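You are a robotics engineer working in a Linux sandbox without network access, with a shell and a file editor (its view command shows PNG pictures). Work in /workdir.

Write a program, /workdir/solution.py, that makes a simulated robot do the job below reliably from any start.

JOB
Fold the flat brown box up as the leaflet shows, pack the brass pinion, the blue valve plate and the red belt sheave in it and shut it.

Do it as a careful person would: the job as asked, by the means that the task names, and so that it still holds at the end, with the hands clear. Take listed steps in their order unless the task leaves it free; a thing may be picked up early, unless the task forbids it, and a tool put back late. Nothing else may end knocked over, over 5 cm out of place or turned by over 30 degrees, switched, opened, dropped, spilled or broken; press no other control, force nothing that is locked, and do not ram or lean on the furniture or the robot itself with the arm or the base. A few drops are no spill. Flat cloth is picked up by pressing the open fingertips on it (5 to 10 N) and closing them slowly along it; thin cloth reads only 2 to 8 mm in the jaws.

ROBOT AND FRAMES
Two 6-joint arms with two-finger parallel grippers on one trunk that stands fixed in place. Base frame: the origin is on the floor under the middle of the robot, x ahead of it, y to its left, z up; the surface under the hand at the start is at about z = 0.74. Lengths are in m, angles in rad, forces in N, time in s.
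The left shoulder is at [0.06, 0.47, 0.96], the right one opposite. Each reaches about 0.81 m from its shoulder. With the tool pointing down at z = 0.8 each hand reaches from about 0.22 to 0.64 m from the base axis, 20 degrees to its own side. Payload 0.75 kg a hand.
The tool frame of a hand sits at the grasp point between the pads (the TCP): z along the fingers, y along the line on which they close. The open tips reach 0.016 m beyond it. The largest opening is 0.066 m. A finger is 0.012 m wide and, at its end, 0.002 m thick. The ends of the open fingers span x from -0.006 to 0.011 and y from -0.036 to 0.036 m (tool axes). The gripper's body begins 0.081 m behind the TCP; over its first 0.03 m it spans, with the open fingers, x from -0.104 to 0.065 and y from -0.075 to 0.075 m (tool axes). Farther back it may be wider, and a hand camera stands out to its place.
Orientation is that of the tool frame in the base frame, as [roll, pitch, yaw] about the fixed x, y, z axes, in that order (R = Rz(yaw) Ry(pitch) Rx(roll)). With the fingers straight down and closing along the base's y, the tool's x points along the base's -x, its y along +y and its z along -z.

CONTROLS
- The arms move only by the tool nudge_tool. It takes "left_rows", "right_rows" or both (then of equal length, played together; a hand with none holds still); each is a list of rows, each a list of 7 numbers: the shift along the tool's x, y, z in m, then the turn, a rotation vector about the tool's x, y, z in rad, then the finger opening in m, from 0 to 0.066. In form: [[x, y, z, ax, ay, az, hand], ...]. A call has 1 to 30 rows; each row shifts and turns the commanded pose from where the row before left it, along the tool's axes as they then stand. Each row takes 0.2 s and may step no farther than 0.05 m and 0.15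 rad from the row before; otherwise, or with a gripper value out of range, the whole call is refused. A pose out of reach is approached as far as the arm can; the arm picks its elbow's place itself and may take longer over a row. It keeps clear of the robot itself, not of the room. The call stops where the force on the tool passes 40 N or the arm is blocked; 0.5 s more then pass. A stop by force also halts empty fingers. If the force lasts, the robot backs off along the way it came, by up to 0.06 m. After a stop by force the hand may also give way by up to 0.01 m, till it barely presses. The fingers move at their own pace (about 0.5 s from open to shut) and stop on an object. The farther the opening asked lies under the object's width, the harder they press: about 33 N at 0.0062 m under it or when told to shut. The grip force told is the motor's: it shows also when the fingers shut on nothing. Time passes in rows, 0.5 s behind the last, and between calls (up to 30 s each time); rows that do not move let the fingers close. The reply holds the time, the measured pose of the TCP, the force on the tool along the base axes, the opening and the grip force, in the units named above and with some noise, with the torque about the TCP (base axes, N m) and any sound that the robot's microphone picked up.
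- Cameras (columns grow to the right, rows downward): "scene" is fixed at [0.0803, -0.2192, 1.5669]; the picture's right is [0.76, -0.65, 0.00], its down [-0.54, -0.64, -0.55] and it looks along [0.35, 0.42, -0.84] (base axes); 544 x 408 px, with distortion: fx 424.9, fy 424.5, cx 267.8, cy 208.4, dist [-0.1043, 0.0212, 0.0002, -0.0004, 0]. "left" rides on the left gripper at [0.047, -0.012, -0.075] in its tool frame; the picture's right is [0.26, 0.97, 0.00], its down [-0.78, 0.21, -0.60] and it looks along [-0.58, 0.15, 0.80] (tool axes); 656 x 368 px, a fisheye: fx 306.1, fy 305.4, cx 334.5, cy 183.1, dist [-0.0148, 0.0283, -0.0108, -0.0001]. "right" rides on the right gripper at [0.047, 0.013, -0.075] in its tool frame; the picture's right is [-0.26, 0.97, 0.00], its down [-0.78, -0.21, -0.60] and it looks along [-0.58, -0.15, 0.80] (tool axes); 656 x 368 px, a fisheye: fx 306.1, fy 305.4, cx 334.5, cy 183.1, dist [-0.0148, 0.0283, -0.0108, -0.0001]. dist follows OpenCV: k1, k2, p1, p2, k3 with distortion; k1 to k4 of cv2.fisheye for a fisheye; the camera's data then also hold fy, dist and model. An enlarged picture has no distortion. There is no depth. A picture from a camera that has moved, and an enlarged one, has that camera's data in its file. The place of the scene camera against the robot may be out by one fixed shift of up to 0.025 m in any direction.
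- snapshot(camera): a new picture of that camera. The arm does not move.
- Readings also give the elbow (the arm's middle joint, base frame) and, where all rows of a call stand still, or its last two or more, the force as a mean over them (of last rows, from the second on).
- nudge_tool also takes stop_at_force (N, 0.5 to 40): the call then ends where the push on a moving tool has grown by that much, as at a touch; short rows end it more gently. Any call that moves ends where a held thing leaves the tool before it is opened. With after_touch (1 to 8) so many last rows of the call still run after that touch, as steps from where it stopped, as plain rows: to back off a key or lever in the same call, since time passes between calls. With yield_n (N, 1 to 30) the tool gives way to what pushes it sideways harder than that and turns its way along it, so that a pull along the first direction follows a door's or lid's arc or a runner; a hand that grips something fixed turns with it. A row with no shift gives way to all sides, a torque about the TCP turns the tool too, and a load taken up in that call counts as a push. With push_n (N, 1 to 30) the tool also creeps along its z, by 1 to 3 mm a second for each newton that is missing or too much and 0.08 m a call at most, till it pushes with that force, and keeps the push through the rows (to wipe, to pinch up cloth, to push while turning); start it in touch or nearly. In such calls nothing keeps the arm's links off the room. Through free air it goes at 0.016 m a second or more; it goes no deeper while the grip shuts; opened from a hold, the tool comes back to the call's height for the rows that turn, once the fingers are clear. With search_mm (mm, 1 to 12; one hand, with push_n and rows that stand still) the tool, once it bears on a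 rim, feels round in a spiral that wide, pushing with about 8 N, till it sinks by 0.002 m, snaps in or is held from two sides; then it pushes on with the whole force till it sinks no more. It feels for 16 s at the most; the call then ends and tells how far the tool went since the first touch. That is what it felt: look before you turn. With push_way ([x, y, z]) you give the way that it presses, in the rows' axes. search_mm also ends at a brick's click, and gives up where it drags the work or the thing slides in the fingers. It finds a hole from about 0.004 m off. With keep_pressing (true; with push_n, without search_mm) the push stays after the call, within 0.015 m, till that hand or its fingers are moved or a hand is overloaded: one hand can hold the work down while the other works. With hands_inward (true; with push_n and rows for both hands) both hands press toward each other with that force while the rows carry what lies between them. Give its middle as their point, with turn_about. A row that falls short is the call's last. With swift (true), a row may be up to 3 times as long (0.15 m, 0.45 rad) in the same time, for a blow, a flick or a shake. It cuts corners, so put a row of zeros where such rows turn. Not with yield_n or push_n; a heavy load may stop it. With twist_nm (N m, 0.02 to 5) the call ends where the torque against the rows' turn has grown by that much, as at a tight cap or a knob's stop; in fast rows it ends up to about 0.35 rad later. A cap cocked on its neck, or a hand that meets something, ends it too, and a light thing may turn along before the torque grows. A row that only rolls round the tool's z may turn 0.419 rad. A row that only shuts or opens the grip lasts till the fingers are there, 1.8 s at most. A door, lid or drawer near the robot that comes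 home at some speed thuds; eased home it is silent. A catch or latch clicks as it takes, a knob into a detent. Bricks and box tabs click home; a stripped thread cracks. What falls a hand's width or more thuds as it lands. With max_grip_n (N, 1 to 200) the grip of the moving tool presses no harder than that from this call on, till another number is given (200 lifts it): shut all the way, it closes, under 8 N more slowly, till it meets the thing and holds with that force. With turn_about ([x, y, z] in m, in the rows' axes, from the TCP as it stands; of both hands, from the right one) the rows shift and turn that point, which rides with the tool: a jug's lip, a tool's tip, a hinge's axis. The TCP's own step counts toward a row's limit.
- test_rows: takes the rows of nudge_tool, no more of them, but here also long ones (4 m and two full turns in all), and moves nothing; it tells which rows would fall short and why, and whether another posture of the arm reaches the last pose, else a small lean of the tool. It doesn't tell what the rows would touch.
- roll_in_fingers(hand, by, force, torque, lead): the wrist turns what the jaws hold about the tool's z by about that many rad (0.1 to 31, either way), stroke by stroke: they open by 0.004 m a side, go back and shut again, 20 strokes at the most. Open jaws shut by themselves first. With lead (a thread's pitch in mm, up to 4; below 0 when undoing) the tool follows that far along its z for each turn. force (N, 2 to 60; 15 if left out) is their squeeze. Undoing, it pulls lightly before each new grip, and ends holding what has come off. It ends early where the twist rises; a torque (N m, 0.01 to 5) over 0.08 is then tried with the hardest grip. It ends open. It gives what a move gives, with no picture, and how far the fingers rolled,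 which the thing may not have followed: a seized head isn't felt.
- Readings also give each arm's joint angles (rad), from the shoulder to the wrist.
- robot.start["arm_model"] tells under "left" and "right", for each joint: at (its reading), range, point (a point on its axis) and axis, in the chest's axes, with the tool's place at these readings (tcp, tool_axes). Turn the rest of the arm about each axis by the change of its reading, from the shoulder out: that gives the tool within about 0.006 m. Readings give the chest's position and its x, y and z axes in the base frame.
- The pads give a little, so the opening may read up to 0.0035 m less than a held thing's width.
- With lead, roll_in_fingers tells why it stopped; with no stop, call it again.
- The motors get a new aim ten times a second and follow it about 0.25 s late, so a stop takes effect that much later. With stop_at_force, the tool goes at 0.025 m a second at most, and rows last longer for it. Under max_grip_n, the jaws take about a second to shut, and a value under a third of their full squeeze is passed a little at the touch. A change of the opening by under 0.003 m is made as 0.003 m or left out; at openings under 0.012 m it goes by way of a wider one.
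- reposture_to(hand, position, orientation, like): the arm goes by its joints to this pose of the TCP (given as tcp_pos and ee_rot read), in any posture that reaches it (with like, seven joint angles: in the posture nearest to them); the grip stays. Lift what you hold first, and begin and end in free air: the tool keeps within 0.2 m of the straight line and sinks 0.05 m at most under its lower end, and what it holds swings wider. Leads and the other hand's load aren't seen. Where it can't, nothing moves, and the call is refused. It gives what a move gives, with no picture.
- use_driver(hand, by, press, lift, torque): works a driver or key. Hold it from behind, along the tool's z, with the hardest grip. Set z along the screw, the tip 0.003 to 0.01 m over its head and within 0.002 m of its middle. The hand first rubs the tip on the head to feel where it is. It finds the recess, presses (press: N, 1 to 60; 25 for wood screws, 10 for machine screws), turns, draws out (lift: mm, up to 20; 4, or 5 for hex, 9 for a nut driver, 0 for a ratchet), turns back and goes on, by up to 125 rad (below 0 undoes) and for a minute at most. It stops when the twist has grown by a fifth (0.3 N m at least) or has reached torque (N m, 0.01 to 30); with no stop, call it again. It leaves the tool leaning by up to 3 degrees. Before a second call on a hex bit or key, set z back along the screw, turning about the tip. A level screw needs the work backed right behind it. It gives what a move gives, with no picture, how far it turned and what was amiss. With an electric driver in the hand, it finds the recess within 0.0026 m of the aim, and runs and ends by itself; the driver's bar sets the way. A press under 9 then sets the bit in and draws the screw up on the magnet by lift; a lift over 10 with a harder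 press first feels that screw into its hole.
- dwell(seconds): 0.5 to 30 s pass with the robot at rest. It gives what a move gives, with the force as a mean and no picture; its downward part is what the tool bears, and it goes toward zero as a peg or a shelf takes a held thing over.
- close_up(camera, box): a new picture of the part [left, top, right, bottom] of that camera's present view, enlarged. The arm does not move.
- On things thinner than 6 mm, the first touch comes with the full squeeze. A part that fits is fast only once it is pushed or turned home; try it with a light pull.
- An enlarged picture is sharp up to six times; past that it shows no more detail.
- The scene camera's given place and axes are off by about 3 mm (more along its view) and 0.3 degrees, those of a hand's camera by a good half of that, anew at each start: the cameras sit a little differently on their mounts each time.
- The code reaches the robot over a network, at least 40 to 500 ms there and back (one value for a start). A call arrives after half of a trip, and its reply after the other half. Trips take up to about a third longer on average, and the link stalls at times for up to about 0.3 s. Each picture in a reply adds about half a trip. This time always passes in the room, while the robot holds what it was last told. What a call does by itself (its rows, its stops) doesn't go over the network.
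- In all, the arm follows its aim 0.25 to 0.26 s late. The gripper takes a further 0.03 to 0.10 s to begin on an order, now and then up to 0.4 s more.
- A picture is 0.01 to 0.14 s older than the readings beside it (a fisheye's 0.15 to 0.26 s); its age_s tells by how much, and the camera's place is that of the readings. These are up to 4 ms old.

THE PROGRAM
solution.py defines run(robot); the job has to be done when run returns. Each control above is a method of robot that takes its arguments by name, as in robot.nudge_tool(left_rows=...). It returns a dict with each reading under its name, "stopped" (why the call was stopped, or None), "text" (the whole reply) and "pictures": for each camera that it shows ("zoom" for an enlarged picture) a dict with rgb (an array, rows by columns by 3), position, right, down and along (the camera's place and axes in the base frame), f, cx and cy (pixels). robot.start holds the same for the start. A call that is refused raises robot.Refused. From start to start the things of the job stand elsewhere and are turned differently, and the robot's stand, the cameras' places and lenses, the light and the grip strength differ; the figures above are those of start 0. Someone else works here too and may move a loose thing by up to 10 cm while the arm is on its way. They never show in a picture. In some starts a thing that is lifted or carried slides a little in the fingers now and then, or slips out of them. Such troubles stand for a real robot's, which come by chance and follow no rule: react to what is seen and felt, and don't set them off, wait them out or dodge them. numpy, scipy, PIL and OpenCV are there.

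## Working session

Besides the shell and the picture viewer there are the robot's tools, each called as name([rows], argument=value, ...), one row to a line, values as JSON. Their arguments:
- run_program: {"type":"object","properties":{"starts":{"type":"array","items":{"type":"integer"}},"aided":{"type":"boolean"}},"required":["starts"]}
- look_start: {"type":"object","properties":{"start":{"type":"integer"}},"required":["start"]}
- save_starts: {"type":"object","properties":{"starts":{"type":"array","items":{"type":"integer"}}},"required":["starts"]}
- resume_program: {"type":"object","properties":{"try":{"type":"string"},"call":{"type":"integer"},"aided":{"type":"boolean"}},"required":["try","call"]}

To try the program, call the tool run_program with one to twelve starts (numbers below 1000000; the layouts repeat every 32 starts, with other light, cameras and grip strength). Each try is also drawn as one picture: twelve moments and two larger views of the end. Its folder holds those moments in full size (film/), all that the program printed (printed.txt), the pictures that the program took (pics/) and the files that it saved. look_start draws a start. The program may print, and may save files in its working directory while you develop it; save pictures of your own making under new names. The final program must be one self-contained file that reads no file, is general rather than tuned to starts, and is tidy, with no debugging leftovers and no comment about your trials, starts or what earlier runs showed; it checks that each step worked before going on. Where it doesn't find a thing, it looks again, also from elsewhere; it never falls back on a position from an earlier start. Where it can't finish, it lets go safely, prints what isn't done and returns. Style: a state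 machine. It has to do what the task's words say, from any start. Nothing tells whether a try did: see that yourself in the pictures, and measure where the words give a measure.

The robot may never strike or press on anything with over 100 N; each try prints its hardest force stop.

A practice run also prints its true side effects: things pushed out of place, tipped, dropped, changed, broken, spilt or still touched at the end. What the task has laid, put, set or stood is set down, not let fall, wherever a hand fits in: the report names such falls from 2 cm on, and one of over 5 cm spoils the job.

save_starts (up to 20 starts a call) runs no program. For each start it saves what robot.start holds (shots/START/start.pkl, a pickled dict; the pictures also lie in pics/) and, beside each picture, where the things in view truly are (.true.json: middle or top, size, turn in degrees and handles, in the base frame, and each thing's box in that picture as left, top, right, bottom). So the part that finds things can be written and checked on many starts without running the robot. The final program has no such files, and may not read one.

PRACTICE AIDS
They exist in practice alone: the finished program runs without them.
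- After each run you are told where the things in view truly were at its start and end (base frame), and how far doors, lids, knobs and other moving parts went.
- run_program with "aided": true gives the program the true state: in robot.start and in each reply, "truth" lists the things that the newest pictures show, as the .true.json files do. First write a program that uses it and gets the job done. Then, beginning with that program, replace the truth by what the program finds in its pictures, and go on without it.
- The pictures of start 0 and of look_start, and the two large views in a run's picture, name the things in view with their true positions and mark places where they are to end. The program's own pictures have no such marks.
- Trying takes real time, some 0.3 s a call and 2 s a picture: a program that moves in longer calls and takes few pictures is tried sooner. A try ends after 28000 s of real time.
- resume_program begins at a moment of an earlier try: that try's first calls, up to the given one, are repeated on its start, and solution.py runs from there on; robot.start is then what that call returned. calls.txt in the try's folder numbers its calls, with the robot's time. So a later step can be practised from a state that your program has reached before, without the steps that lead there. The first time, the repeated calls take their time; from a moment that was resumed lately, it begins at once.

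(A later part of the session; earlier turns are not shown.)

run_program(starts=[32,34,36,38,43,44,46,47,33], aided=true)

```text
start 32: the program ran to its end; ended at 706 s after 296 calls; force stops 0; side effects: none; picture: runs/096_start32/film.png
truly, at the start (base frame, m): flat brown box middle [0.436, 0.18, 0.741], turned 21.0 degrees; brass pinion middle [0.35, -0.042, 0.749], turned -85.0 degrees; flat brown box inside top [0.436, 0.181, 0.743], turned 21.0 degrees; blue valve plate middle [0.382, -0.143, 0.749], turned -67.0 degrees; red belt sheave middle [0.464, -0.098, 0.749], turned -1.0 degrees; flat brown box right back ear middle [0.507, 0.313, 0.741], turned to 0.0 degrees (shut 90.0, open 0.0); flat brown box right lid wing middle [0.463, 0.4, 0.741], turned to 0.0 degrees (shut 90.0, open 0.0); flat brown box back wall middle [0.401, 0.273, 0.741], turned to -0.0 degrees (shut 90.0, open 0.0); flat brown box lid middle [0.367, 0.36, 0.741], turned to 0.0 degrees (shut 90.0, open 0.0); flat brown box right side middle [0.543, 0.221, 0.741], turned to 0.0 degrees (shut 90.0, open 0.0); flat brown box lid flap middle [0.335, 0.444, 0.741], turned to 0.0 degrees (shut 90.0, open 0.0); leaflet middle [0.734, 0.229, 0.873], turned -85.0 degrees; flat brown box left back ear middle [0.295, 0.231, 0.741], turned to 0.0 degrees (shut 90.0, open 0.0); flat brown box left lid wing middle [0.269, 0.326, 0.741], turned to 0.0 degrees (shut 90.0, open 0.0); flat brown box right front ear middle [0.579, 0.126, 0.741], turned to -0.0 degrees (shut 90.0, open 0.0); flat brown box left front ear middle [0.366, 0.044, 0.741], turned to -0.0 degrees (shut 90.0, open 0.0)
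truly, at the end (base frame, m): flat brown box middle [0.39, -0.013, 0.741], turned 0.0 degrees; flat brown box inside top [0.39, -0.011, 0.743], turned 0.0 degrees; flat brown box wall top middle [0.39, -0.086, 0.787], turned to 83.8 degrees (shut 90.0, open 0.0); flat brown box front wall middle [0.39, -0.09, 0.764], turned to 89.4 degrees (shut 90.0, open 0.0); flat brown box inner wall middle [0.39, -0.083, 0.765], turned to 95.3 degrees (shut 90.0, open 0.0); flat brown box lid flap middle [0.39, -0.078, 0.767], turned to 86.2 degrees (shut 90.0, open 0.0); flat brown box lid middle [0.39, -0.006, 0.786], turned to 93.4 degrees (shut 90.0, open 0.0); flat brown box left lid wing middle [0.304, -0.008, 0.768], turned to 94.2 degrees (shut 90.0, open 0.0); flat brown box left side middle [0.298, -0.012, 0.764], turned to 89.2 degrees (shut 90.0, open 0.0); flat brown box right side middle [0.482, -0.013, 0.764], turned to 89.9 degrees (shut 90.0, open 0.0); flat brown box back wall middle [0.39, 0.065, 0.764], turned to 87.3 degrees (shut 90.0, open 0.0); leaflet middle [0.734, 0.229, 0.873], turned -85.0 degrees
truly, parts that move: flat brown box right back ear turns from 90 (shut) to 0 (open) degrees: 0 at the start, -36.2 to 158.4 on the way, 92.7 at the end; flat brown box right lid wing turns from 90 (shut) to 0 (open) degrees: 0 at the start, 0 to 167.7 on the way, 96.7 at the end; flat brown box back wall turns from 90 (shut) to 0 (open) degrees: -0 at the start, -0.1 to 90.6 on the way, 87.3 at the end; flat brown box lid turns from 90 (shut) to 0 (open) degrees: 0 at the start, -0.1 to 93.4 on the way, 93.4 at the end; flat brown box right side turns from 90 (shut) to 0 (open) degrees: 0 at the start, 0 to 149.1 on the way, 89.9 at the end; flat brown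 box lid flap turns from 90 (shut) to 0 (open) degrees: 0 at the start, 0 to 104.7 on the way, 86.2 at the end; flat brown box left back ear turns from 90 (shut) to 0 (open) degrees: 0 at the start, -31.2 to 161.3 on the way, 89.6 at the end; flat brown box left lid wing turns from 90 (shut) to 0 (open) degrees: 0 at the start, 0 to 163.6 on the way, 94.2 at the end
The box is folded, packed and shut.
fS=90 nS=89 fFE=90 nFE=90 fBE=93 nBE=90 FW=89 WT=84 IW=95 BW=87 L=93 fW=97 nW=94 FL=86 real 851

start 34: the program ran to its end; ended at 600 s after 285 calls; force stops 0; side effects: none; picture: runs/096_start34/film.png
truly, at the start (base frame, m): flat brown box middle [0.41, 0.209, 0.741], turned 17.0 degrees; brass pinion middle [0.513, -0.178, 0.749], turned -158.0 degrees; flat brown box inside top [0.409, 0.21, 0.743], turned 17.0 degrees; blue valve plate middle [0.365, -0.1, 0.749], turned 62.0 degrees; red belt sheave middle [0.365, -0.229, 0.749], turned 7.0 degrees; flat brown box left front ear middle [0.33, 0.078, 0.741], turned to -0.0 degrees (shut 90.0, open 0.0); flat brown box left side middle [0.3, 0.175, 0.741], turned to 0.0 degrees (shut 90.0, open 0.0); flat brown box inner wall middle [0.453, 0.064, 0.741], turned to 0.0 degrees (shut 90.0, open 0.0); flat brown box front wall middle [0.438, 0.114, 0.741], turned to -0.0 degrees (shut 90.0, open 0.0); flat brown box left back ear middle [0.272, 0.27, 0.741], turned to 0.0 degrees (shut 90.0, open 0.0); flat brown box wall top middle [0.446, 0.089, 0.741], turned to -0.0 degrees (shut 90.0, open 0.0); flat brown box back wall middle [0.381, 0.303, 0.741], turned to -0.0 degrees (shut 90.0, open 0.0); flat brown box left lid wing middle [0.253, 0.366, 0.741], turned to 0.0 degrees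 (shut 90.0, open 0.0); flat brown box right front ear middle [0.548, 0.144, 0.741], turned to -0.0 degrees (shut 90.0, open 0.0); flat brown box right side middle [0.519, 0.242, 0.741], turned to 0.0 degrees (shut 90.0, open 0.0); flat brown box lid middle [0.353, 0.393, 0.741], turned to -0.0 degrees (shut 90.0, open 0.0)
truly, at the end (base frame, m): flat brown box middle [0.396, -0.014, 0.741], turned 0.0 degrees; flat brown box wall top middle [0.396, -0.087, 0.787], turned to 90.2 degrees (shut 90.0, open 0.0); flat brown box front wall middle [0.396, -0.09, 0.764], turned to 89.4 degrees (shut 90.0, open 0.0); flat brown box lid flap middle [0.396, -0.079, 0.768], turned to 86.5 degrees (shut 90.0, open 0.0); flat brown box inner wall middle [0.396, -0.083, 0.764], turned to 88.9 degrees (shut 90.0, open 0.0); flat brown box lid middle [0.396, -0.007, 0.786], turned to 93.1 degrees (shut 90.0, open 0.0); flat brown box left lid wing middle [0.31, -0.009, 0.769], turned to 93.7 degrees (shut 90.0, open 0.0); flat brown box left side middle [0.305, -0.014, 0.764], turned to 91.0 degrees (shut 90.0, open 0.0); flat brown box right side middle [0.487, -0.014, 0.764], turned to 91.6 degrees (shut 90.0, open 0.0); flat brown box back wall middle [0.396, 0.064, 0.764], turned to 87.2 degrees (shut 90.0, open 0.0)
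truly, parts that move: flat brown box left front ear turns from 90 (shut) to 0 (open) degrees: -0 at the start, -41.1 to 157.6 on the way, 89.6 at the end; flat brown box left side turns from 90 (shut) to 0 (open) degrees: 0 at the start, 0 to 150 on the way, 91 at the end; flat brown box inner wall turns from 90 (shut) to 0 (open) degrees: 0 at the start, -0.1 to 105.1 on the way, 88.9 at the end; flat brown box front wall turns from 90 (shut) to 0 (open) degrees: -0 at the start, -0 to 89.9 on the way, 89.4 at the end; flat brown box left back ear turns from 90 (shut) to 0 (open) degrees: 0 at the start, -41 to 160.8 on the way, 89.4 at the end; flat brown box wall top turns from 90 (shut) to 0 (open) degrees: -0 at the start, -0.1 to 97.5 on the way, 90.2 at the end; flat brown box back wall turns from 90 (shut) to 0 (open) degrees: -0 at the start, -0.3 to 90.6 on the way, 87.2 at the end; flat brown box left lid wing turns from 90 (shut) to 0 (open) degrees: 0 at the start, 0 to 164.2 on the way, 93.7 at the end
The box is folded, packed and shut.
fS=92 nS=91 fFE=90 nFE=90 fBE=90 nBE=89 FW=89 WT=90 IW=89 BW=87 L=93 fW=96 nW=94 FL=86 real 758

start 36: the program ran to its end; ended at 629 s after 281 calls; force stops 0; side effects: none; picture: runs/096_start36/film.png
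truly, at the start (base frame, m): flat brown box middle [0.392, 0.004, 0.741], turned -28.0 degrees; brass pinion middle [0.326, -0.302, 0.749], turned 19.0 degrees; flat brown box inside top [0.393, 0.006, 0.743], turned -28.0 degrees; blue valve plate middle [0.509, -0.22, 0.749], turned -106.0 degrees; red belt sheave middle [0.584, -0.29, 0.749], turned -176.0 degrees; flat brown box left side middle [0.292, 0.059, 0.741], turned to 0.0 degrees (shut 90.0, open 0.0); flat brown box front wall middle [0.345, -0.083, 0.741], turned to -0.0 degrees (shut 90.0, open 0.0); flat brown box left front ear middle [0.244, -0.031, 0.741], turned to -0.0 degrees (shut 90.0, open 0.0); flat brown box wall top middle [0.333, -0.106, 0.741], turned to -0.0 degrees (shut 90.0, open 0.0); flat brown box back wall middle [0.44, 0.091, 0.741], turned to -0.0 degrees (shut 90.0, open 0.0); flat brown box inner wall middle [0.321, -0.128, 0.741], turned to 0.0 degrees (shut 90.0, open 0.0); flat brown box left back ear middle [0.339, 0.145, 0.741], turned to 0.0 degrees (shut 90.0, open 0.0); flat brown box right side middle [0.493, -0.05, 0.741], turned to 0.0 degrees (shut 90.0, open 0.0); flat brown box right front ear middle [0.444, -0.14, 0.741], turned to -0.0 degrees (shut 90.0, open 0.0); flat brown box right back ear middle [0.54, 0.037, 0.741], turned to 0.0 degrees (shut 90.0, open 0.0); flat brown box lid middle [0.485, 0.174, 0.741], turned to 0.0 degrees (shut 90.0, open 0.0)
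truly, at the end (base frame, m): flat brown box middle [0.388, -0.013, 0.741], turned 0.0 degrees; flat brown box wall top middle [0.388, -0.086, 0.786], turned to 91.9 degrees (shut 90.0, open 0.0); flat brown box front wall middle [0.388, -0.09, 0.764], turned to 89.4 degrees (shut 90.0, open 0.0); flat brown box inner wall middle [0.388, -0.083, 0.764], turned to 87.2 degrees (shut 90.0, open 0.0); flat brown box lid flap middle [0.388, -0.078, 0.764], turned to 85.0 degrees (shut 90.0, open 0.0); flat brown box lid middle [0.388, -0.006, 0.784], turned to 94.6 degrees (shut 90.0, open 0.0); flat brown box left side middle [0.297, -0.012, 0.764], turned to 90.5 degrees (shut 90.0, open 0.0); flat brown box left lid wing middle [0.302, -0.008, 0.767], turned to 93.5 degrees (shut 90.0, open 0.0); flat brown box right side middle [0.48, -0.013, 0.764], turned to 90.5 degrees (shut 90.0, open 0.0); flat brown box back wall middle [0.389, 0.065, 0.764], turned to 87.3 degrees (shut 90.0, open 0.0)
truly, parts that move: flat brown box left side turns from 90 (shut) to 0 (open) degrees: 0 at the start, 0 to 149.1 on the way, 90.5 at the end; flat brown box front wall turns from 90 (shut) to 0 (open) degrees: -0 at the start, -0 to 90.6 on the way, 89.4 at the end; flat brown box left front ear turns from 90 (shut) to 0 (open) degrees: -0 at the start, -37.7 to 163.1 on the way, 89.6 at the end; flat brown box wall top turns from 90 (shut) to 0 (open) degrees: -0 at the start, -0.1 to 91.9 on the way, 91.9 at the end; flat brown box back wall turns from 90 (shut) to 0 (open) degrees: -0 at the start, -0.2 to 90.6 on the way, 87.3 at the end; flat brown box inner wall turns from 90 (shut) to 0 (open) degrees: 0 at the start, 0 to 107.9 on the way, 87.2 at the end; flat brown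 box left back ear turns from 90 (shut) to 0 (open) degrees: 0 at the start, -37.7 to 159.2 on the way, 89.4 at the end; flat brown box right side turns from 90 (shut) to 0 (open) degrees: 0 at the start, 0 to 151.7 on the way, 90.5 at the end
The box is folded, packed and shut.
fS=90 nS=90 fFE=90 nFE=90 fBE=90 nBE=89 FW=89 WT=92 IW=87 BW=87 L=95 fW=93 nW=94 FL=85 real 791

start 38: the program ran to its end; ended at 461 s after 221 calls; force stops 1, the hardest at 42 N; side effects: none; picture: runs/096_start38/film.png
truly, at the start (base frame, m): flat brown box middle [0.382, 0.317, 0.741], turned 2.0 degrees; brass pinion middle [0.418, 0.002, 0.749], turned 59.0 degrees; flat brown box inside top [0.382, 0.319, 0.743], turned 2.0 degrees; blue valve plate middle [0.515, 0.026, 0.749], turned 59.0 degrees; red belt sheave middle [0.465, -0.183, 0.749], turned -172.0 degrees; flat brown box back wall middle [0.379, 0.417, 0.741], turned to -0.0 degrees (shut 90.0, open 0.0); flat brown box right side middle [0.497, 0.321, 0.741], turned to 0.0 degrees (shut 90.0, open 0.0); flat brown box left side middle [0.268, 0.313, 0.741], turned to 0.0 degrees (shut 90.0, open 0.0); flat brown box front wall middle [0.386, 0.218, 0.741], turned to -0.0 degrees (shut 90.0, open 0.0); flat brown box right back ear middle [0.493, 0.42, 0.741], turned to 0.0 degrees (shut 90.0, open 0.0); flat brown box left back ear middle [0.265, 0.412, 0.741], turned to 0.0 degrees (shut 90.0, open 0.0); flat brown box wall top middle [0.387, 0.192, 0.741], turned to -0.0 degrees (shut 90.0, open 0.0); flat brown box right front ear middle [0.5, 0.22, 0.741], turned to -0.0 degrees (shut 90.0, open 0.0); flat brown box lid middle [0.376, 0.511, 0.741], turned to 0.0 degrees (shut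 90.0, open 0.0); flat brown box left front ear middle [0.272, 0.212, 0.741], turned to -0.0 degrees (shut 90.0, open 0.0); flat brown box inner wall middle [0.388, 0.167, 0.741], turned to 0.0 degrees (shut 90.0, open 0.0)
truly, at the end (base frame, m): flat brown box middle [0.386, 0.051, 0.742], turned 6.0 degrees; brass pinion middle [0.353, -0.233, 0.749], turned 46.0 degrees; flat brown box inside top [0.386, 0.053, 0.743], turned 6.0 degrees; blue valve plate middle [0.555, -0.23, 0.749], turned 27.0 degrees; red belt sheave middle [0.455, -0.228, 0.749], turned -176.0 degrees; flat brown box lid flap middle [0.355, 0.332, 0.742], turned to 0.1 degrees (shut 90.0, open 0.0); flat brown box lid middle [0.365, 0.243, 0.742], turned to -0.1 degrees (shut 90.0, open 0.0); flat brown box right lid wing middle [0.468, 0.257, 0.742], turned to 0.2 degrees (shut 90.0, open 0.0); flat brown box wall top middle [0.397, -0.053, 0.78], turned to 34.1 degrees (shut 90.0, open 0.0); flat brown box inner wall middle [0.395, -0.033, 0.792], turned to 72.0 degrees (shut 90.0, open 0.0); flat brown box left lid wing middle [0.261, 0.235, 0.742], turned to 0.2 degrees (shut 90.0, open 0.0); flat brown box front wall middle [0.395, -0.039, 0.759], turned to 51.8 degrees (shut 90.0, open 0.0); flat brown box left front ear middle [0.331, -0.029, 0.764], turned to 89.4 degrees (shut 90.0, open 0.0); flat brown box back wall middle [0.375, 0.15, 0.742], turned to 0.0 degrees (shut 90.0, open 0.0); flat brown box right back ear middle [0.444, 0.13, 0.764], turned to 92.7 degrees (shut 90.0, open 0.0); flat brown box right front ear middle [0.457, -0.017, 0.765], turned to 86.5 degrees (shut 90.0, open 0.0)
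truly, parts that move: flat brown box back wall turns from 90 (shut) to 0 (open) degrees: -0 at the start, -0 to 0.3 on the way, 0 at the end; flat brown box right side turns from 90 (shut) to 0 (open) degrees: 0 at the start, 0 to 147.7 on the way, 89 at the end; flat brown box left side turns from 90 (shut) to 0 (open) degrees: 0 at the start, 0 to 150.4 on the way, 90 at the end; flat brown box front wall turns from 90 (shut) to 0 (open) degrees: -0 at the start, -0 to 90.6 on the way, 51.8 at the end; flat brown box right back ear turns from 90 (shut) to 0 (open) degrees: 0 at the start, -32.8 to 159.8 on the way, 92.7 at the end; flat brown box left back ear turns from 90 (shut) to 0 (open) degrees: 0 at the start, -43.1 to 162.7 on the way, 90.2 at the end; flat brown box wall top turns from 90 (shut) to 0 (open) degrees: -0 at the start, -0.1 to 60.1 on the way, 34.1 at the end; flat brown box right front ear turns from 90 (shut) to 0 (open) degrees: -0 at the start, -33.5 to 90 on the way, 86.5 at the end
Trying to roll the front wall over the ears: the front wall has sprung back
Trying to roll the front wall over the ears: the front wall has sprung back
Trying to roll the front wall over the ears: a move was cut short: stopped in row 13 (left hand): the force on the tool passed its limit at 42 N (the readings are from af
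Trying to roll the front wall over the ears: the front wall has sprung back
Not done: roll the front wall over the ears, raise the back wall, pack the three parts, fold the lid's far wing, fold the lid's near wing, fold the lid's flap, shut the l
fS=89 nS=90 fFE=86 nFE=89 fBE=93 nBE=90 FW=52 WT=34 IW=72 BW=0 L=-0 fW=0 nW=0 FL=0 real 535

start 43: the program ran to its end; ended at 687 s after 343 calls; force stops 0; side effects: none; picture: runs/096_start43/film.png
truly, at the start (base frame, m): flat brown box middle [0.371, 0.237, 0.741], turned -39.0 degrees; brass pinion middle [0.511, -0.174, 0.749], turned 161.0 degrees; flat brown box inside top [0.372, 0.239, 0.743], turned -39.0 degrees; blue valve plate middle [0.48, -0.252, 0.749], turned -8.0 degrees; red belt sheave middle [0.47, -0.067, 0.749], turned -22.0 degrees; flat brown box front wall middle [0.308, 0.161, 0.741], turned to -0.0 degrees (shut 90.0, open 0.0); flat brown box wall top middle [0.291, 0.141, 0.741], turned to -0.0 degrees (shut 90.0, open 0.0); flat brown box left side middle [0.282, 0.31, 0.741], turned to 0.0 degrees (shut 90.0, open 0.0); flat brown box back wall middle [0.434, 0.314, 0.741], turned to -0.0 degrees (shut 90.0, open 0.0); flat brown box right side middle [0.459, 0.165, 0.741], turned to 0.0 degrees (shut 90.0, open 0.0); flat brown box inner wall middle [0.275, 0.121, 0.741], turned to 0.0 degrees (shut 90.0, open 0.0); flat brown box left front ear middle [0.218, 0.231, 0.741], turned to -0.0 degrees (shut 90.0, open 0.0); flat brown box right front ear middle [0.394, 0.086, 0.741], turned to -0.0 degrees (shut 90.0, open 0.0); flat brown box left back ear middle [0.345, 0.386, 0.741], turned to 0.0 degrees (shut 90.0, open 0.0); flat brown box right back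 ear middle [0.521, 0.241, 0.741], turned to 0.0 degrees (shut 90.0, open 0.0); flat brown box lid middle [0.493, 0.387, 0.741], turned to 0.0 degrees (shut 90.0, open 0.0)
truly, at the end (base frame, m): flat brown box wall top middle [0.394, -0.084, 0.787], turned to 84.8 degrees (shut 90.0, open 0.0); flat brown box front wall middle [0.394, -0.087, 0.764], turned to 89.4 degrees (shut 90.0, open 0.0); flat brown box lid flap middle [0.394, -0.076, 0.77], turned to 87.1 degrees (shut 90.0, open 0.0); flat brown box inner wall middle [0.394, -0.08, 0.765], turned to 94.3 degrees (shut 90.0, open 0.0); flat brown box lid middle [0.395, -0.004, 0.787], turned to 92.3 degrees (shut 90.0, open 0.0); flat brown box left lid wing middle [0.309, -0.006, 0.77], turned to 95.0 degrees (shut 90.0, open 0.0); flat brown box left side middle [0.303, -0.01, 0.764], turned to 89.1 degrees (shut 90.0, open 0.0); flat brown box right side middle [0.486, -0.012, 0.764], turned to 90.3 degrees (shut 90.0, open 0.0); flat brown box back wall middle [0.396, 0.067, 0.764], turned to 87.2 degrees (shut 90.0, open 0.0); flat brown box left back ear middle [0.329, 0.064, 0.764], turned to 89.4 degrees (shut 90.0, open 0.0); leaflet middle [0.75, 0.194, 0.873], turned -86.0 degrees
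truly, parts that move: flat brown box front wall turns from 90 (shut) to 0 (open) degrees: -0 at the start, -0 to 90 on the way, 89.4 at the end; flat brown box wall top turns from 90 (shut) to 0 (open) degrees: -0 at the start, -0.1 to 84.9 on the way, 84.8 at the end; flat brown box left side turns from 90 (shut) to 0 (open) degrees: 0 at the start, 0 to 151 on the way, 89.1 at the end; flat brown box back wall turns from 90 (shut) to 0 (open) degrees: -0 at the start, -0.1 to 90.6 on the way, 87.2 at the end; flat brown box right side turns from 90 (shut) to 0 (open) degrees: 0 at the start, 0 to 152.3 on the way, 90.3 at the end; flat brown box inner wall turns from 90 (shut) to 0 (open) degrees: 0 at the start, -0.6 to 108.2 on the way, 94.3 at the end; flat brown box left front ear turns from 90 (shut) to 0 (open) degrees: -0 at the start, -45.4 to 160.2 on the way, 89.6 at the end; flat brown box right front ear turns from 90 (shut) to 0 (open) degrees: -0 at the start, -47.7 to 148 on the way, 89.6 at the end
Carrying the brass pinion: a move was cut short: stopped in row 5 (right hand): the held thing left the tool; the commanded pose is now the measured one
The box is folded, packed and shut.
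fS=90 nS=89 fFE=90 nFE=90 fBE=92 nBE=89 FW=89 WT=85 IW=94 BW=87 L=92 fW=97 nW=95 FL=87 real 837

start 44: the program ran to its end; ended at 682 s after 322 calls; force stops 3, the hardest at 43 N; side effects: none; picture: runs/096_start44/film.png
truly, at the start (base frame, m): flat brown box middle [0.333, 0.156, 0.741], turned 19.0 degrees; brass pinion middle [0.524, -0.181, 0.749], turned 52.0 degrees; flat brown box inside top [0.333, 0.158, 0.743], turned 19.0 degrees; blue valve plate middle [0.301, -0.077, 0.749], turned -106.0 degrees; red belt sheave middle [0.434, -0.18, 0.749], turned 169.0 degrees; flat brown box inner wall middle [0.383, 0.014, 0.741], turned to 0.0 degrees (shut 90.0, open 0.0); flat brown box front wall middle [0.366, 0.063, 0.741], turned to -0.0 degrees (shut 90.0, open 0.0); flat brown box wall top middle [0.375, 0.038, 0.741], turned to -0.0 degrees (shut 90.0, open 0.0); flat brown box left side middle [0.226, 0.119, 0.741], turned to 0.0 degrees (shut 90.0, open 0.0); flat brown box left front ear middle [0.259, 0.023, 0.741], turned to -0.0 degrees (shut 90.0, open 0.0); flat brown box right side middle [0.441, 0.194, 0.741], turned to 0.0 degrees (shut 90.0, open 0.0); flat brown box right front ear middle [0.475, 0.098, 0.741], turned to -0.0 degrees (shut 90.0, open 0.0); flat brown box back wall middle [0.3, 0.25, 0.741], turned to -0.0 degrees (shut 90.0, open 0.0); flat brown box left back ear middle [0.193, 0.212, 0.741], turned to 0.0 degrees (shut 90.0, open 0.0); flat brown box right back ear middle [0.408, 0.287, 0.741], turned to 0.0 degrees (shut 90.0, open 0.0); flat brown box lid middle [0.269, 0.339, 0.741], turned to -0.0 degrees (shut 90.0, open 0.0)
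truly, at the end (base frame, m): flat brown box middle [0.387, -0.012, 0.741], turned 1.0 degrees; flat brown box wall top middle [0.388, -0.086, 0.787], turned to 88.5 degrees (shut 90.0, open 0.0); flat brown box front wall middle [0.388, -0.089, 0.764], turned to 89.3 degrees (shut 90.0, open 0.0); flat brown box lid flap middle [0.388, -0.078, 0.77], turned to 87.1 degrees (shut 90.0, open 0.0); flat brown box inner wall middle [0.388, -0.082, 0.765], turned to 90.5 degrees (shut 90.0, open 0.0); flat brown box lid middle [0.387, -0.005, 0.787], turned to 92.3 degrees (shut 90.0, open 0.0); flat brown box left lid wing middle [0.302, -0.009, 0.77], turned to 94.8 degrees (shut 90.0, open 0.0); flat brown box left side middle [0.296, -0.014, 0.764], turned to 90.7 degrees (shut 90.0, open 0.0); flat brown box right side middle [0.479, -0.011, 0.764], turned to 90.2 degrees (shut 90.0, open 0.0); flat brown box back wall middle [0.386, 0.065, 0.764], turned to 87.2 degrees (shut 90.0, open 0.0); leaflet middle [0.709, 0.272, 0.873], turned -86.0 degrees
truly, parts that move: flat brown box inner wall turns from 90 (shut) to 0 (open) degrees: 0 at the start, -0.3 to 108.8 on the way, 90.5 at the end; flat brown box front wall turns from 90 (shut) to 0 (open) degrees: -0 at the start, -0 to 89.8 on the way, 89.3 at the end; flat brown box wall top turns from 90 (shut) to 0 (open) degrees: -0 at the start, -0.1 to 96.8 on the way, 88.5 at the end; flat brown box left side turns from 90 (shut) to 0 (open) degrees: 0 at the start, 0 to 151.5 on the way, 90.7 at the end; flat brown box left front ear turns from 90 (shut) to 0 (open) degrees: -0 at the start, -46.9 to 164.8 on the way, 89.6 at the end; flat brown box right side turns from 90 (shut) to 0 (open) degrees: 0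 at the start, 0 to 152.4 on the way, 90.2 at the end; flat brown box right front ear turns from 90 (shut) to 0 (open) degrees: -0 at the start, -48.5 to 156.2 on the way, 89.6 at the end; flat brown box back wall turns from 90 (shut) to 0 (open) degrees: -0 at the start, -0.3 to 90.6 on the way, 87.2 at the end
Trying to slide the box into reach: a move was cut short: stopped in row 4 (left hand): the force on the tool passed its limit at 40 N (the readings are from after the st
Trying to slide the box into reach: a move was cut short: stopped in row 5 (left hand): the force on the tool passed its limit at 40 N (the readings are from after the st
Trying to slide the box into reach: a move was cut short: stopped in row 3 (left hand): the force on the tool passed its limit at 43 N (the readings are from after the st
The box is folded, packed and shut.
fS=90 nS=91 fFE=90 nFE=90 fBE=89 nBE=89 FW=89 WT=88 IW=90 BW=87 L=92 fW=95 nW=95 FL=87 real 827

start 46: the program ran to its end; ended at 584 s after 291 calls; force stops 0; side effects: none; picture: runs/096_start46/film.png
truly, at the start (base frame, m): flat brown box middle [0.419, 0.017, 0.741], turned -7.0 degrees; brass pinion middle [0.292, -0.276, 0.749], turned -168.0 degrees; flat brown box inside top [0.419, 0.019, 0.743], turned -7.0 degrees; blue valve plate middle [0.323, -0.189, 0.749], turned 29.0 degrees; red belt sheave middle [0.601, -0.138, 0.749], turned -168.0 degrees; flat brown box left back ear middle [0.319, 0.13, 0.741], turned to 0.0 degrees (shut 90.0, open 0.0); flat brown box left side middle [0.306, 0.032, 0.741], turned to 0.0 degrees (shut 90.0, open 0.0); flat brown box back wall middle [0.432, 0.116, 0.741], turned to -0.0 degrees (shut 90.0, open 0.0); flat brown box left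 lid wing middle [0.341, 0.225, 0.741], turned to 0.0 degrees (shut 90.0, open 0.0); flat brown box lid middle [0.444, 0.209, 0.741], turned to 0.0 degrees (shut 90.0, open 0.0); flat brown box left front ear middle [0.292, -0.069, 0.741], turned to -0.0 degrees (shut 90.0, open 0.0); flat brown box front wall middle [0.406, -0.081, 0.741], turned to -0.0 degrees (shut 90.0, open 0.0); flat brown box right back ear middle [0.545, 0.1, 0.741], turned to 0.0 degrees (shut 90.0, open 0.0); flat brown box right side middle [0.532, 0.002, 0.741], turned to 0.0 degrees (shut 90.0, open 0.0); flat brown box wall top middle [0.402, -0.107, 0.741], turned to -0.0 degrees (shut 90.0, open 0.0); flat brown box inner wall middle [0.399, -0.132, 0.741], turned to 0.0 degrees (shut 90.0, open 0.0)
truly, at the end (base frame, m): flat brown box middle [0.397, -0.017, 0.741], turned -1.0 degrees; flat brown box wall top middle [0.396, -0.091, 0.787], turned to 86.6 degrees (shut 90.0, open 0.0); flat brown box front wall middle [0.396, -0.094, 0.764], turned to 89.3 degrees (shut 90.0, open 0.0); flat brown box lid flap middle [0.396, -0.082, 0.769], turned to 86.8 degrees (shut 90.0, open 0.0); flat brown box inner wall middle [0.396, -0.087, 0.765], turned to 92.5 degrees (shut 90.0, open 0.0); flat brown box lid middle [0.397, -0.01, 0.787], turned to 92.6 degrees (shut 90.0, open 0.0); flat brown box left lid wing middle [0.311, -0.012, 0.77], turned to 93.9 degrees (shut 90.0, open 0.0); flat brown box left side middle [0.305, -0.016, 0.764], turned to 89.1 degrees (shut 90.0, open 0.0); flat brown box right lid wing middle [0.483, -0.014, 0.77], turned to 93.8 degrees (shut 90.0, open 0.0); flat brown box right side middle [0.488, -0.018, 0.764], turned to 91.4 degrees (shut 90.0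, open 0.0); flat brown box back wall middle [0.398, 0.06, 0.764], turned to 87.2 degrees (shut 90.0, open 0.0); flat brown box left back ear middle [0.331, 0.057, 0.764], turned to 89.4 degrees (shut 90.0, open 0.0); leaflet middle [0.74, 0.137, 0.873], turned -74.0 degrees
truly, parts that move: flat brown box left back ear turns from 90 (shut) to 0 (open) degrees: 0 at the start, -36.2 to 160.1 on the way, 89.4 at the end; flat brown box left side turns from 90 (shut) to 0 (open) degrees: 0 at the start, 0 to 148.7 on the way, 89.1 at the end; flat brown box back wall turns from 90 (shut) to 0 (open) degrees: -0 at the start, -0 to 90.6 on the way, 87.2 at the end; flat brown box left lid wing turns from 90 (shut) to 0 (open) degrees: 0 at the start, 0 to 164.5 on the way, 93.9 at the end; flat brown box lid turns from 90 (shut) to 0 (open) degrees: 0 at the start, -0.1 to 92.6 on the way, 92.6 at the end; flat brown box left front ear turns from 90 (shut) to 0 (open) degrees: -0 at the start, -36.3 to 163.2 on the way, 89.6 at the end; flat brown box front wall turns from 90 (shut) to 0 (open) degrees: -0 at the start, -0 to 89.8 on the way, 89.3 at the end; flat brown box right back ear turns from 90 (shut) to 0 (open) degrees: 0 at the start, -34.1 to 155.4 on the way, 89.4 at the end
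The box is folded, packed and shut.
fS=91 nS=89 fFE=90 nFE=90 fBE=89 nBE=89 FW=89 WT=87 IW=92 BW=87 L=93 fW=94 nW=94 FL=87 real 747

start 47: the program ran to its end; ended at 759 s after 314 calls; force stops 0; side effects: none; picture: runs/096_start47/film.png
truly, at the start (base frame, m): flat brown box middle [0.432, 0.074, 0.741], turned -27.0 degrees; brass pinion middle [0.322, -0.188, 0.749], turned -113.0 degrees; flat brown box inside top [0.433, 0.076, 0.743], turned -27.0 degrees; blue valve plate middle [0.276, -0.271, 0.749], turned -174.0 degrees; red belt sheave middle [0.426, -0.275, 0.749], turned 143.0 degrees; flat brown box front wall middle [0.386, -0.014, 0.741], turned to -0.0 degrees (shut 90.0, open 0.0); flat brown box left front ear middle [0.284, 0.037, 0.741], turned to -0.0 degrees (shut 90.0, open 0.0); flat brown box wall top middle [0.374, -0.037, 0.741], turned to -0.0 degrees (shut 90.0, open 0.0); flat brown box left side middle [0.331, 0.127, 0.741], turned to 0.0 degrees (shut 90.0, open 0.0); flat brown box inner wall middle [0.363, -0.059, 0.741], turned to 0.0 degrees (shut 90.0, open 0.0); flat brown box right front ear middle [0.486, -0.069, 0.741], turned to -0.0 degrees (shut 90.0, open 0.0); flat brown box back wall middle [0.478, 0.162, 0.741], turned to -0.0 degrees (shut 90.0, open 0.0); flat brown box left back ear middle [0.376, 0.214, 0.741], turned to 0.0 degrees (shut 90.0, open 0.0); flat brown box right side middle [0.533, 0.022, 0.741], turned to 0.0 degrees (shut 90.0, open 0.0); flat brown box right back ear middle [0.579, 0.109, 0.741], turned to 0.0 degrees (shut 90.0, open 0.0); flat brown box lid middle [0.521, 0.246, 0.741], turned to 0.0 degrees (shut 90.0, open 0.0)
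truly, at the end (base frame, m): flat brown box middle [0.397, -0.015, 0.741], turned -1.0 degrees; flat brown box wall top middle [0.396, -0.088, 0.787], turned to 88.1 degrees (shut 90.0, open 0.0); flat brown box front wall middle [0.396, -0.091, 0.764], turned to 89.3 degrees (shut 90.0, open 0.0); flat brown box inner wall middle [0.396, -0.084, 0.765], turned to 91.0 degrees (shut 90.0, open 0.0); flat brown box lid flap middle [0.396, -0.08, 0.767], turned to 86.2 degrees (shut 90.0, open 0.0); flat brown box lid middle [0.397, -0.007, 0.786], turned to 93.3 degrees (shut 90.0, open 0.0); flat brown box left lid wing middle [0.312, -0.009, 0.769], turned to 95.1 degrees (shut 90.0, open 0.0); flat brown box left side middle [0.306, -0.013, 0.764], turned to 90.2 degrees (shut 90.0, open 0.0); flat brown box right side middle [0.488, -0.016, 0.764], turned to 91.1 degrees (shut 90.0, open 0.0); flat brown box back wall middle [0.398, 0.063, 0.764], turned to 87.3 degrees (shut 90.0, open 0.0)
truly, parts that move: flat brown box front wall turns from 90 (shut) to 0 (open) degrees: -0 at the start, -0 to 89.8 on the way, 89.3 at the end; flat brown box left front ear turns from 90 (shut) to 0 (open) degrees: -0 at the start, -41.3 to 164.7 on the way, 89.6 at the end; flat brown box wall top turns from 90 (shut) to 0 (open) degrees: -0 at the start, -0.1 to 97.9 on the way, 88.1 at the end; flat brown box left side turns from 90 (shut) to 0 (open) degrees: 0 at the start, 0 to 150.2 on the way, 90.2 at the end; flat brown box inner wall turns from 90 (shut) to 0 (open) degrees: 0 at the start, 0 to 108.6 on the way, 91 at the end; flat brown box right front ear turns from 90 (shut) to 0 (open) degrees: -0 at the start, -48.9 to 146.5 on the way, 89.6 at the end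; flat brown box back wall turns from 90 (shut) to 0 (open) degrees: -0 at the start, -0.1 to 90.6 on the way, 87.3 at the end; flat brown box left back ear turns from 90 (shut) to 0 (open) degrees: 0 at the start, -41.2 to 162.2 on the way, 89.4 at the end
The box is folded, packed and shut.
fS=91 nS=90 fFE=90 nFE=90 fBE=92 nBE=89 FW=89 WT=88 IW=91 BW=87 L=93 fW=95 nW=95 FL=86 real 894

start 33: the program ran to its end; ended at 610 s after 311 calls; force stops 0; side effects: none; picture: runs/096_start33/film.png
truly, at the start (base frame, m): flat brown box middle [0.405, 0.091, 0.741], turned 23.0 degrees; brass pinion middle [0.319, -0.123, 0.749], turned 133.0 degrees; flat brown box inside top [0.404, 0.093, 0.743], turned 23.0 degrees; blue valve plate middle [0.579, -0.146, 0.749], turned 159.0 degrees; red belt sheave middle [0.48, -0.099, 0.749], turned 8.0 degrees; flat brown box back wall middle [0.367, 0.183, 0.741], turned to -0.0 degrees (shut 90.0, open 0.0); flat brown box lid middle [0.331, 0.27, 0.741], turned to -0.0 degrees (shut 90.0, open 0.0); flat brown box right back ear middle [0.472, 0.226, 0.741], turned to 0.0 degrees (shut 90.0, open 0.0); flat brown box left front ear middle [0.338, -0.046, 0.741], turned to -0.0 degrees (shut 90.0, open 0.0); flat brown box left back ear middle [0.262, 0.139, 0.741], turned to 0.0 degrees (shut 90.0, open 0.0); flat brown box right side middle [0.51, 0.135, 0.741], turned to 0.0 degrees (shut 90.0, open 0.0); flat brown box right lid wing middle [0.426, 0.313, 0.741], turned to 0.0 degrees (shut 90.0, open 0.0); flat brown box left side middle [0.299, 0.048, 0.741], turned to 0.0 degrees (shut 90.0, open 0.0); flat brown box left lid wing middle [0.233, 0.233, 0.741], turned to 0.0 degrees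 (shut 90.0, open 0.0); flat brown box inner wall middle [0.462, -0.048, 0.741], turned to 0.0 degrees (shut 90.0, open 0.0); flat brown box wall top middle [0.453, -0.024, 0.741], turned to -0.0 degrees (shut 90.0, open 0.0)
truly, at the end (base frame, m): flat brown box wall top middle [0.392, -0.083, 0.787], turned to 86.8 degrees (shut 90.0, open 0.0); flat brown box front wall middle [0.392, -0.086, 0.764], turned to 89.4 degrees (shut 90.0, open 0.0); flat brown box lid flap middle [0.392, -0.075, 0.769], turned to 86.8 degrees (shut 90.0, open 0.0); flat brown box inner wall middle [0.392, -0.079, 0.765], turned to 92.3 degrees (shut 90.0, open 0.0); flat brown box lid middle [0.393, -0.002, 0.787], turned to 92.7 degrees (shut 90.0, open 0.0); flat brown box left side middle [0.302, -0.008, 0.764], turned to 89.9 degrees (shut 90.0, open 0.0); flat brown box right side middle [0.484, -0.011, 0.764], turned to 91.6 degrees (shut 90.0, open 0.0); flat brown box back wall middle [0.394, 0.068, 0.764], turned to 87.2 degrees (shut 90.0, open 0.0); leaflet middle [0.769, 0.285, 0.873], turned -100.0 degrees
truly, parts that move: flat brown box back wall turns from 90 (shut) to 0 (open) degrees: -0 at the start, -0.1 to 90.6 on the way, 87.2 at the end; flat brown box lid turns from 90 (shut) to 0 (open) degrees: -0 at the start, -0.1 to 92.7 on the way, 92.7 at the end; flat brown box right back ear turns from 90 (shut) to 0 (open) degrees: 0 at the start, -34.7 to 155.9 on the way, 89.5 at the end; flat brown box left front ear turns from 90 (shut) to 0 (open) degrees: -0 at the start, -47.7 to 156.7 on the way, 89.6 at the end; flat brown box left back ear turns from 90 (shut) to 0 (open) degrees: 0 at the start, -47.7 to 162.3 on the way, 90 at the end; flat brown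 box right side turns from 90 (shut) to 0 (open) degrees: 0 at the start, 0 to 148.8 on the way, 91.6 at the end; flat brown box right lid wing turns from 90 (shut) to 0 (open) degrees: 0 at the start, 0 to 166 on the way, 94.9 at the end; flat brown box left side turns from 90 (shut) to 0 (open) degrees: 0 at the start, 0 to 151.8 on the way, 89.9 at the end
The box is folded, packed and shut.
fS=92 nS=90 fFE=90 nFE=90 fBE=90 nBE=90 FW=89 WT=87 IW=92 BW=87 L=93 fW=95 nW=94 FL=87 real 775
```

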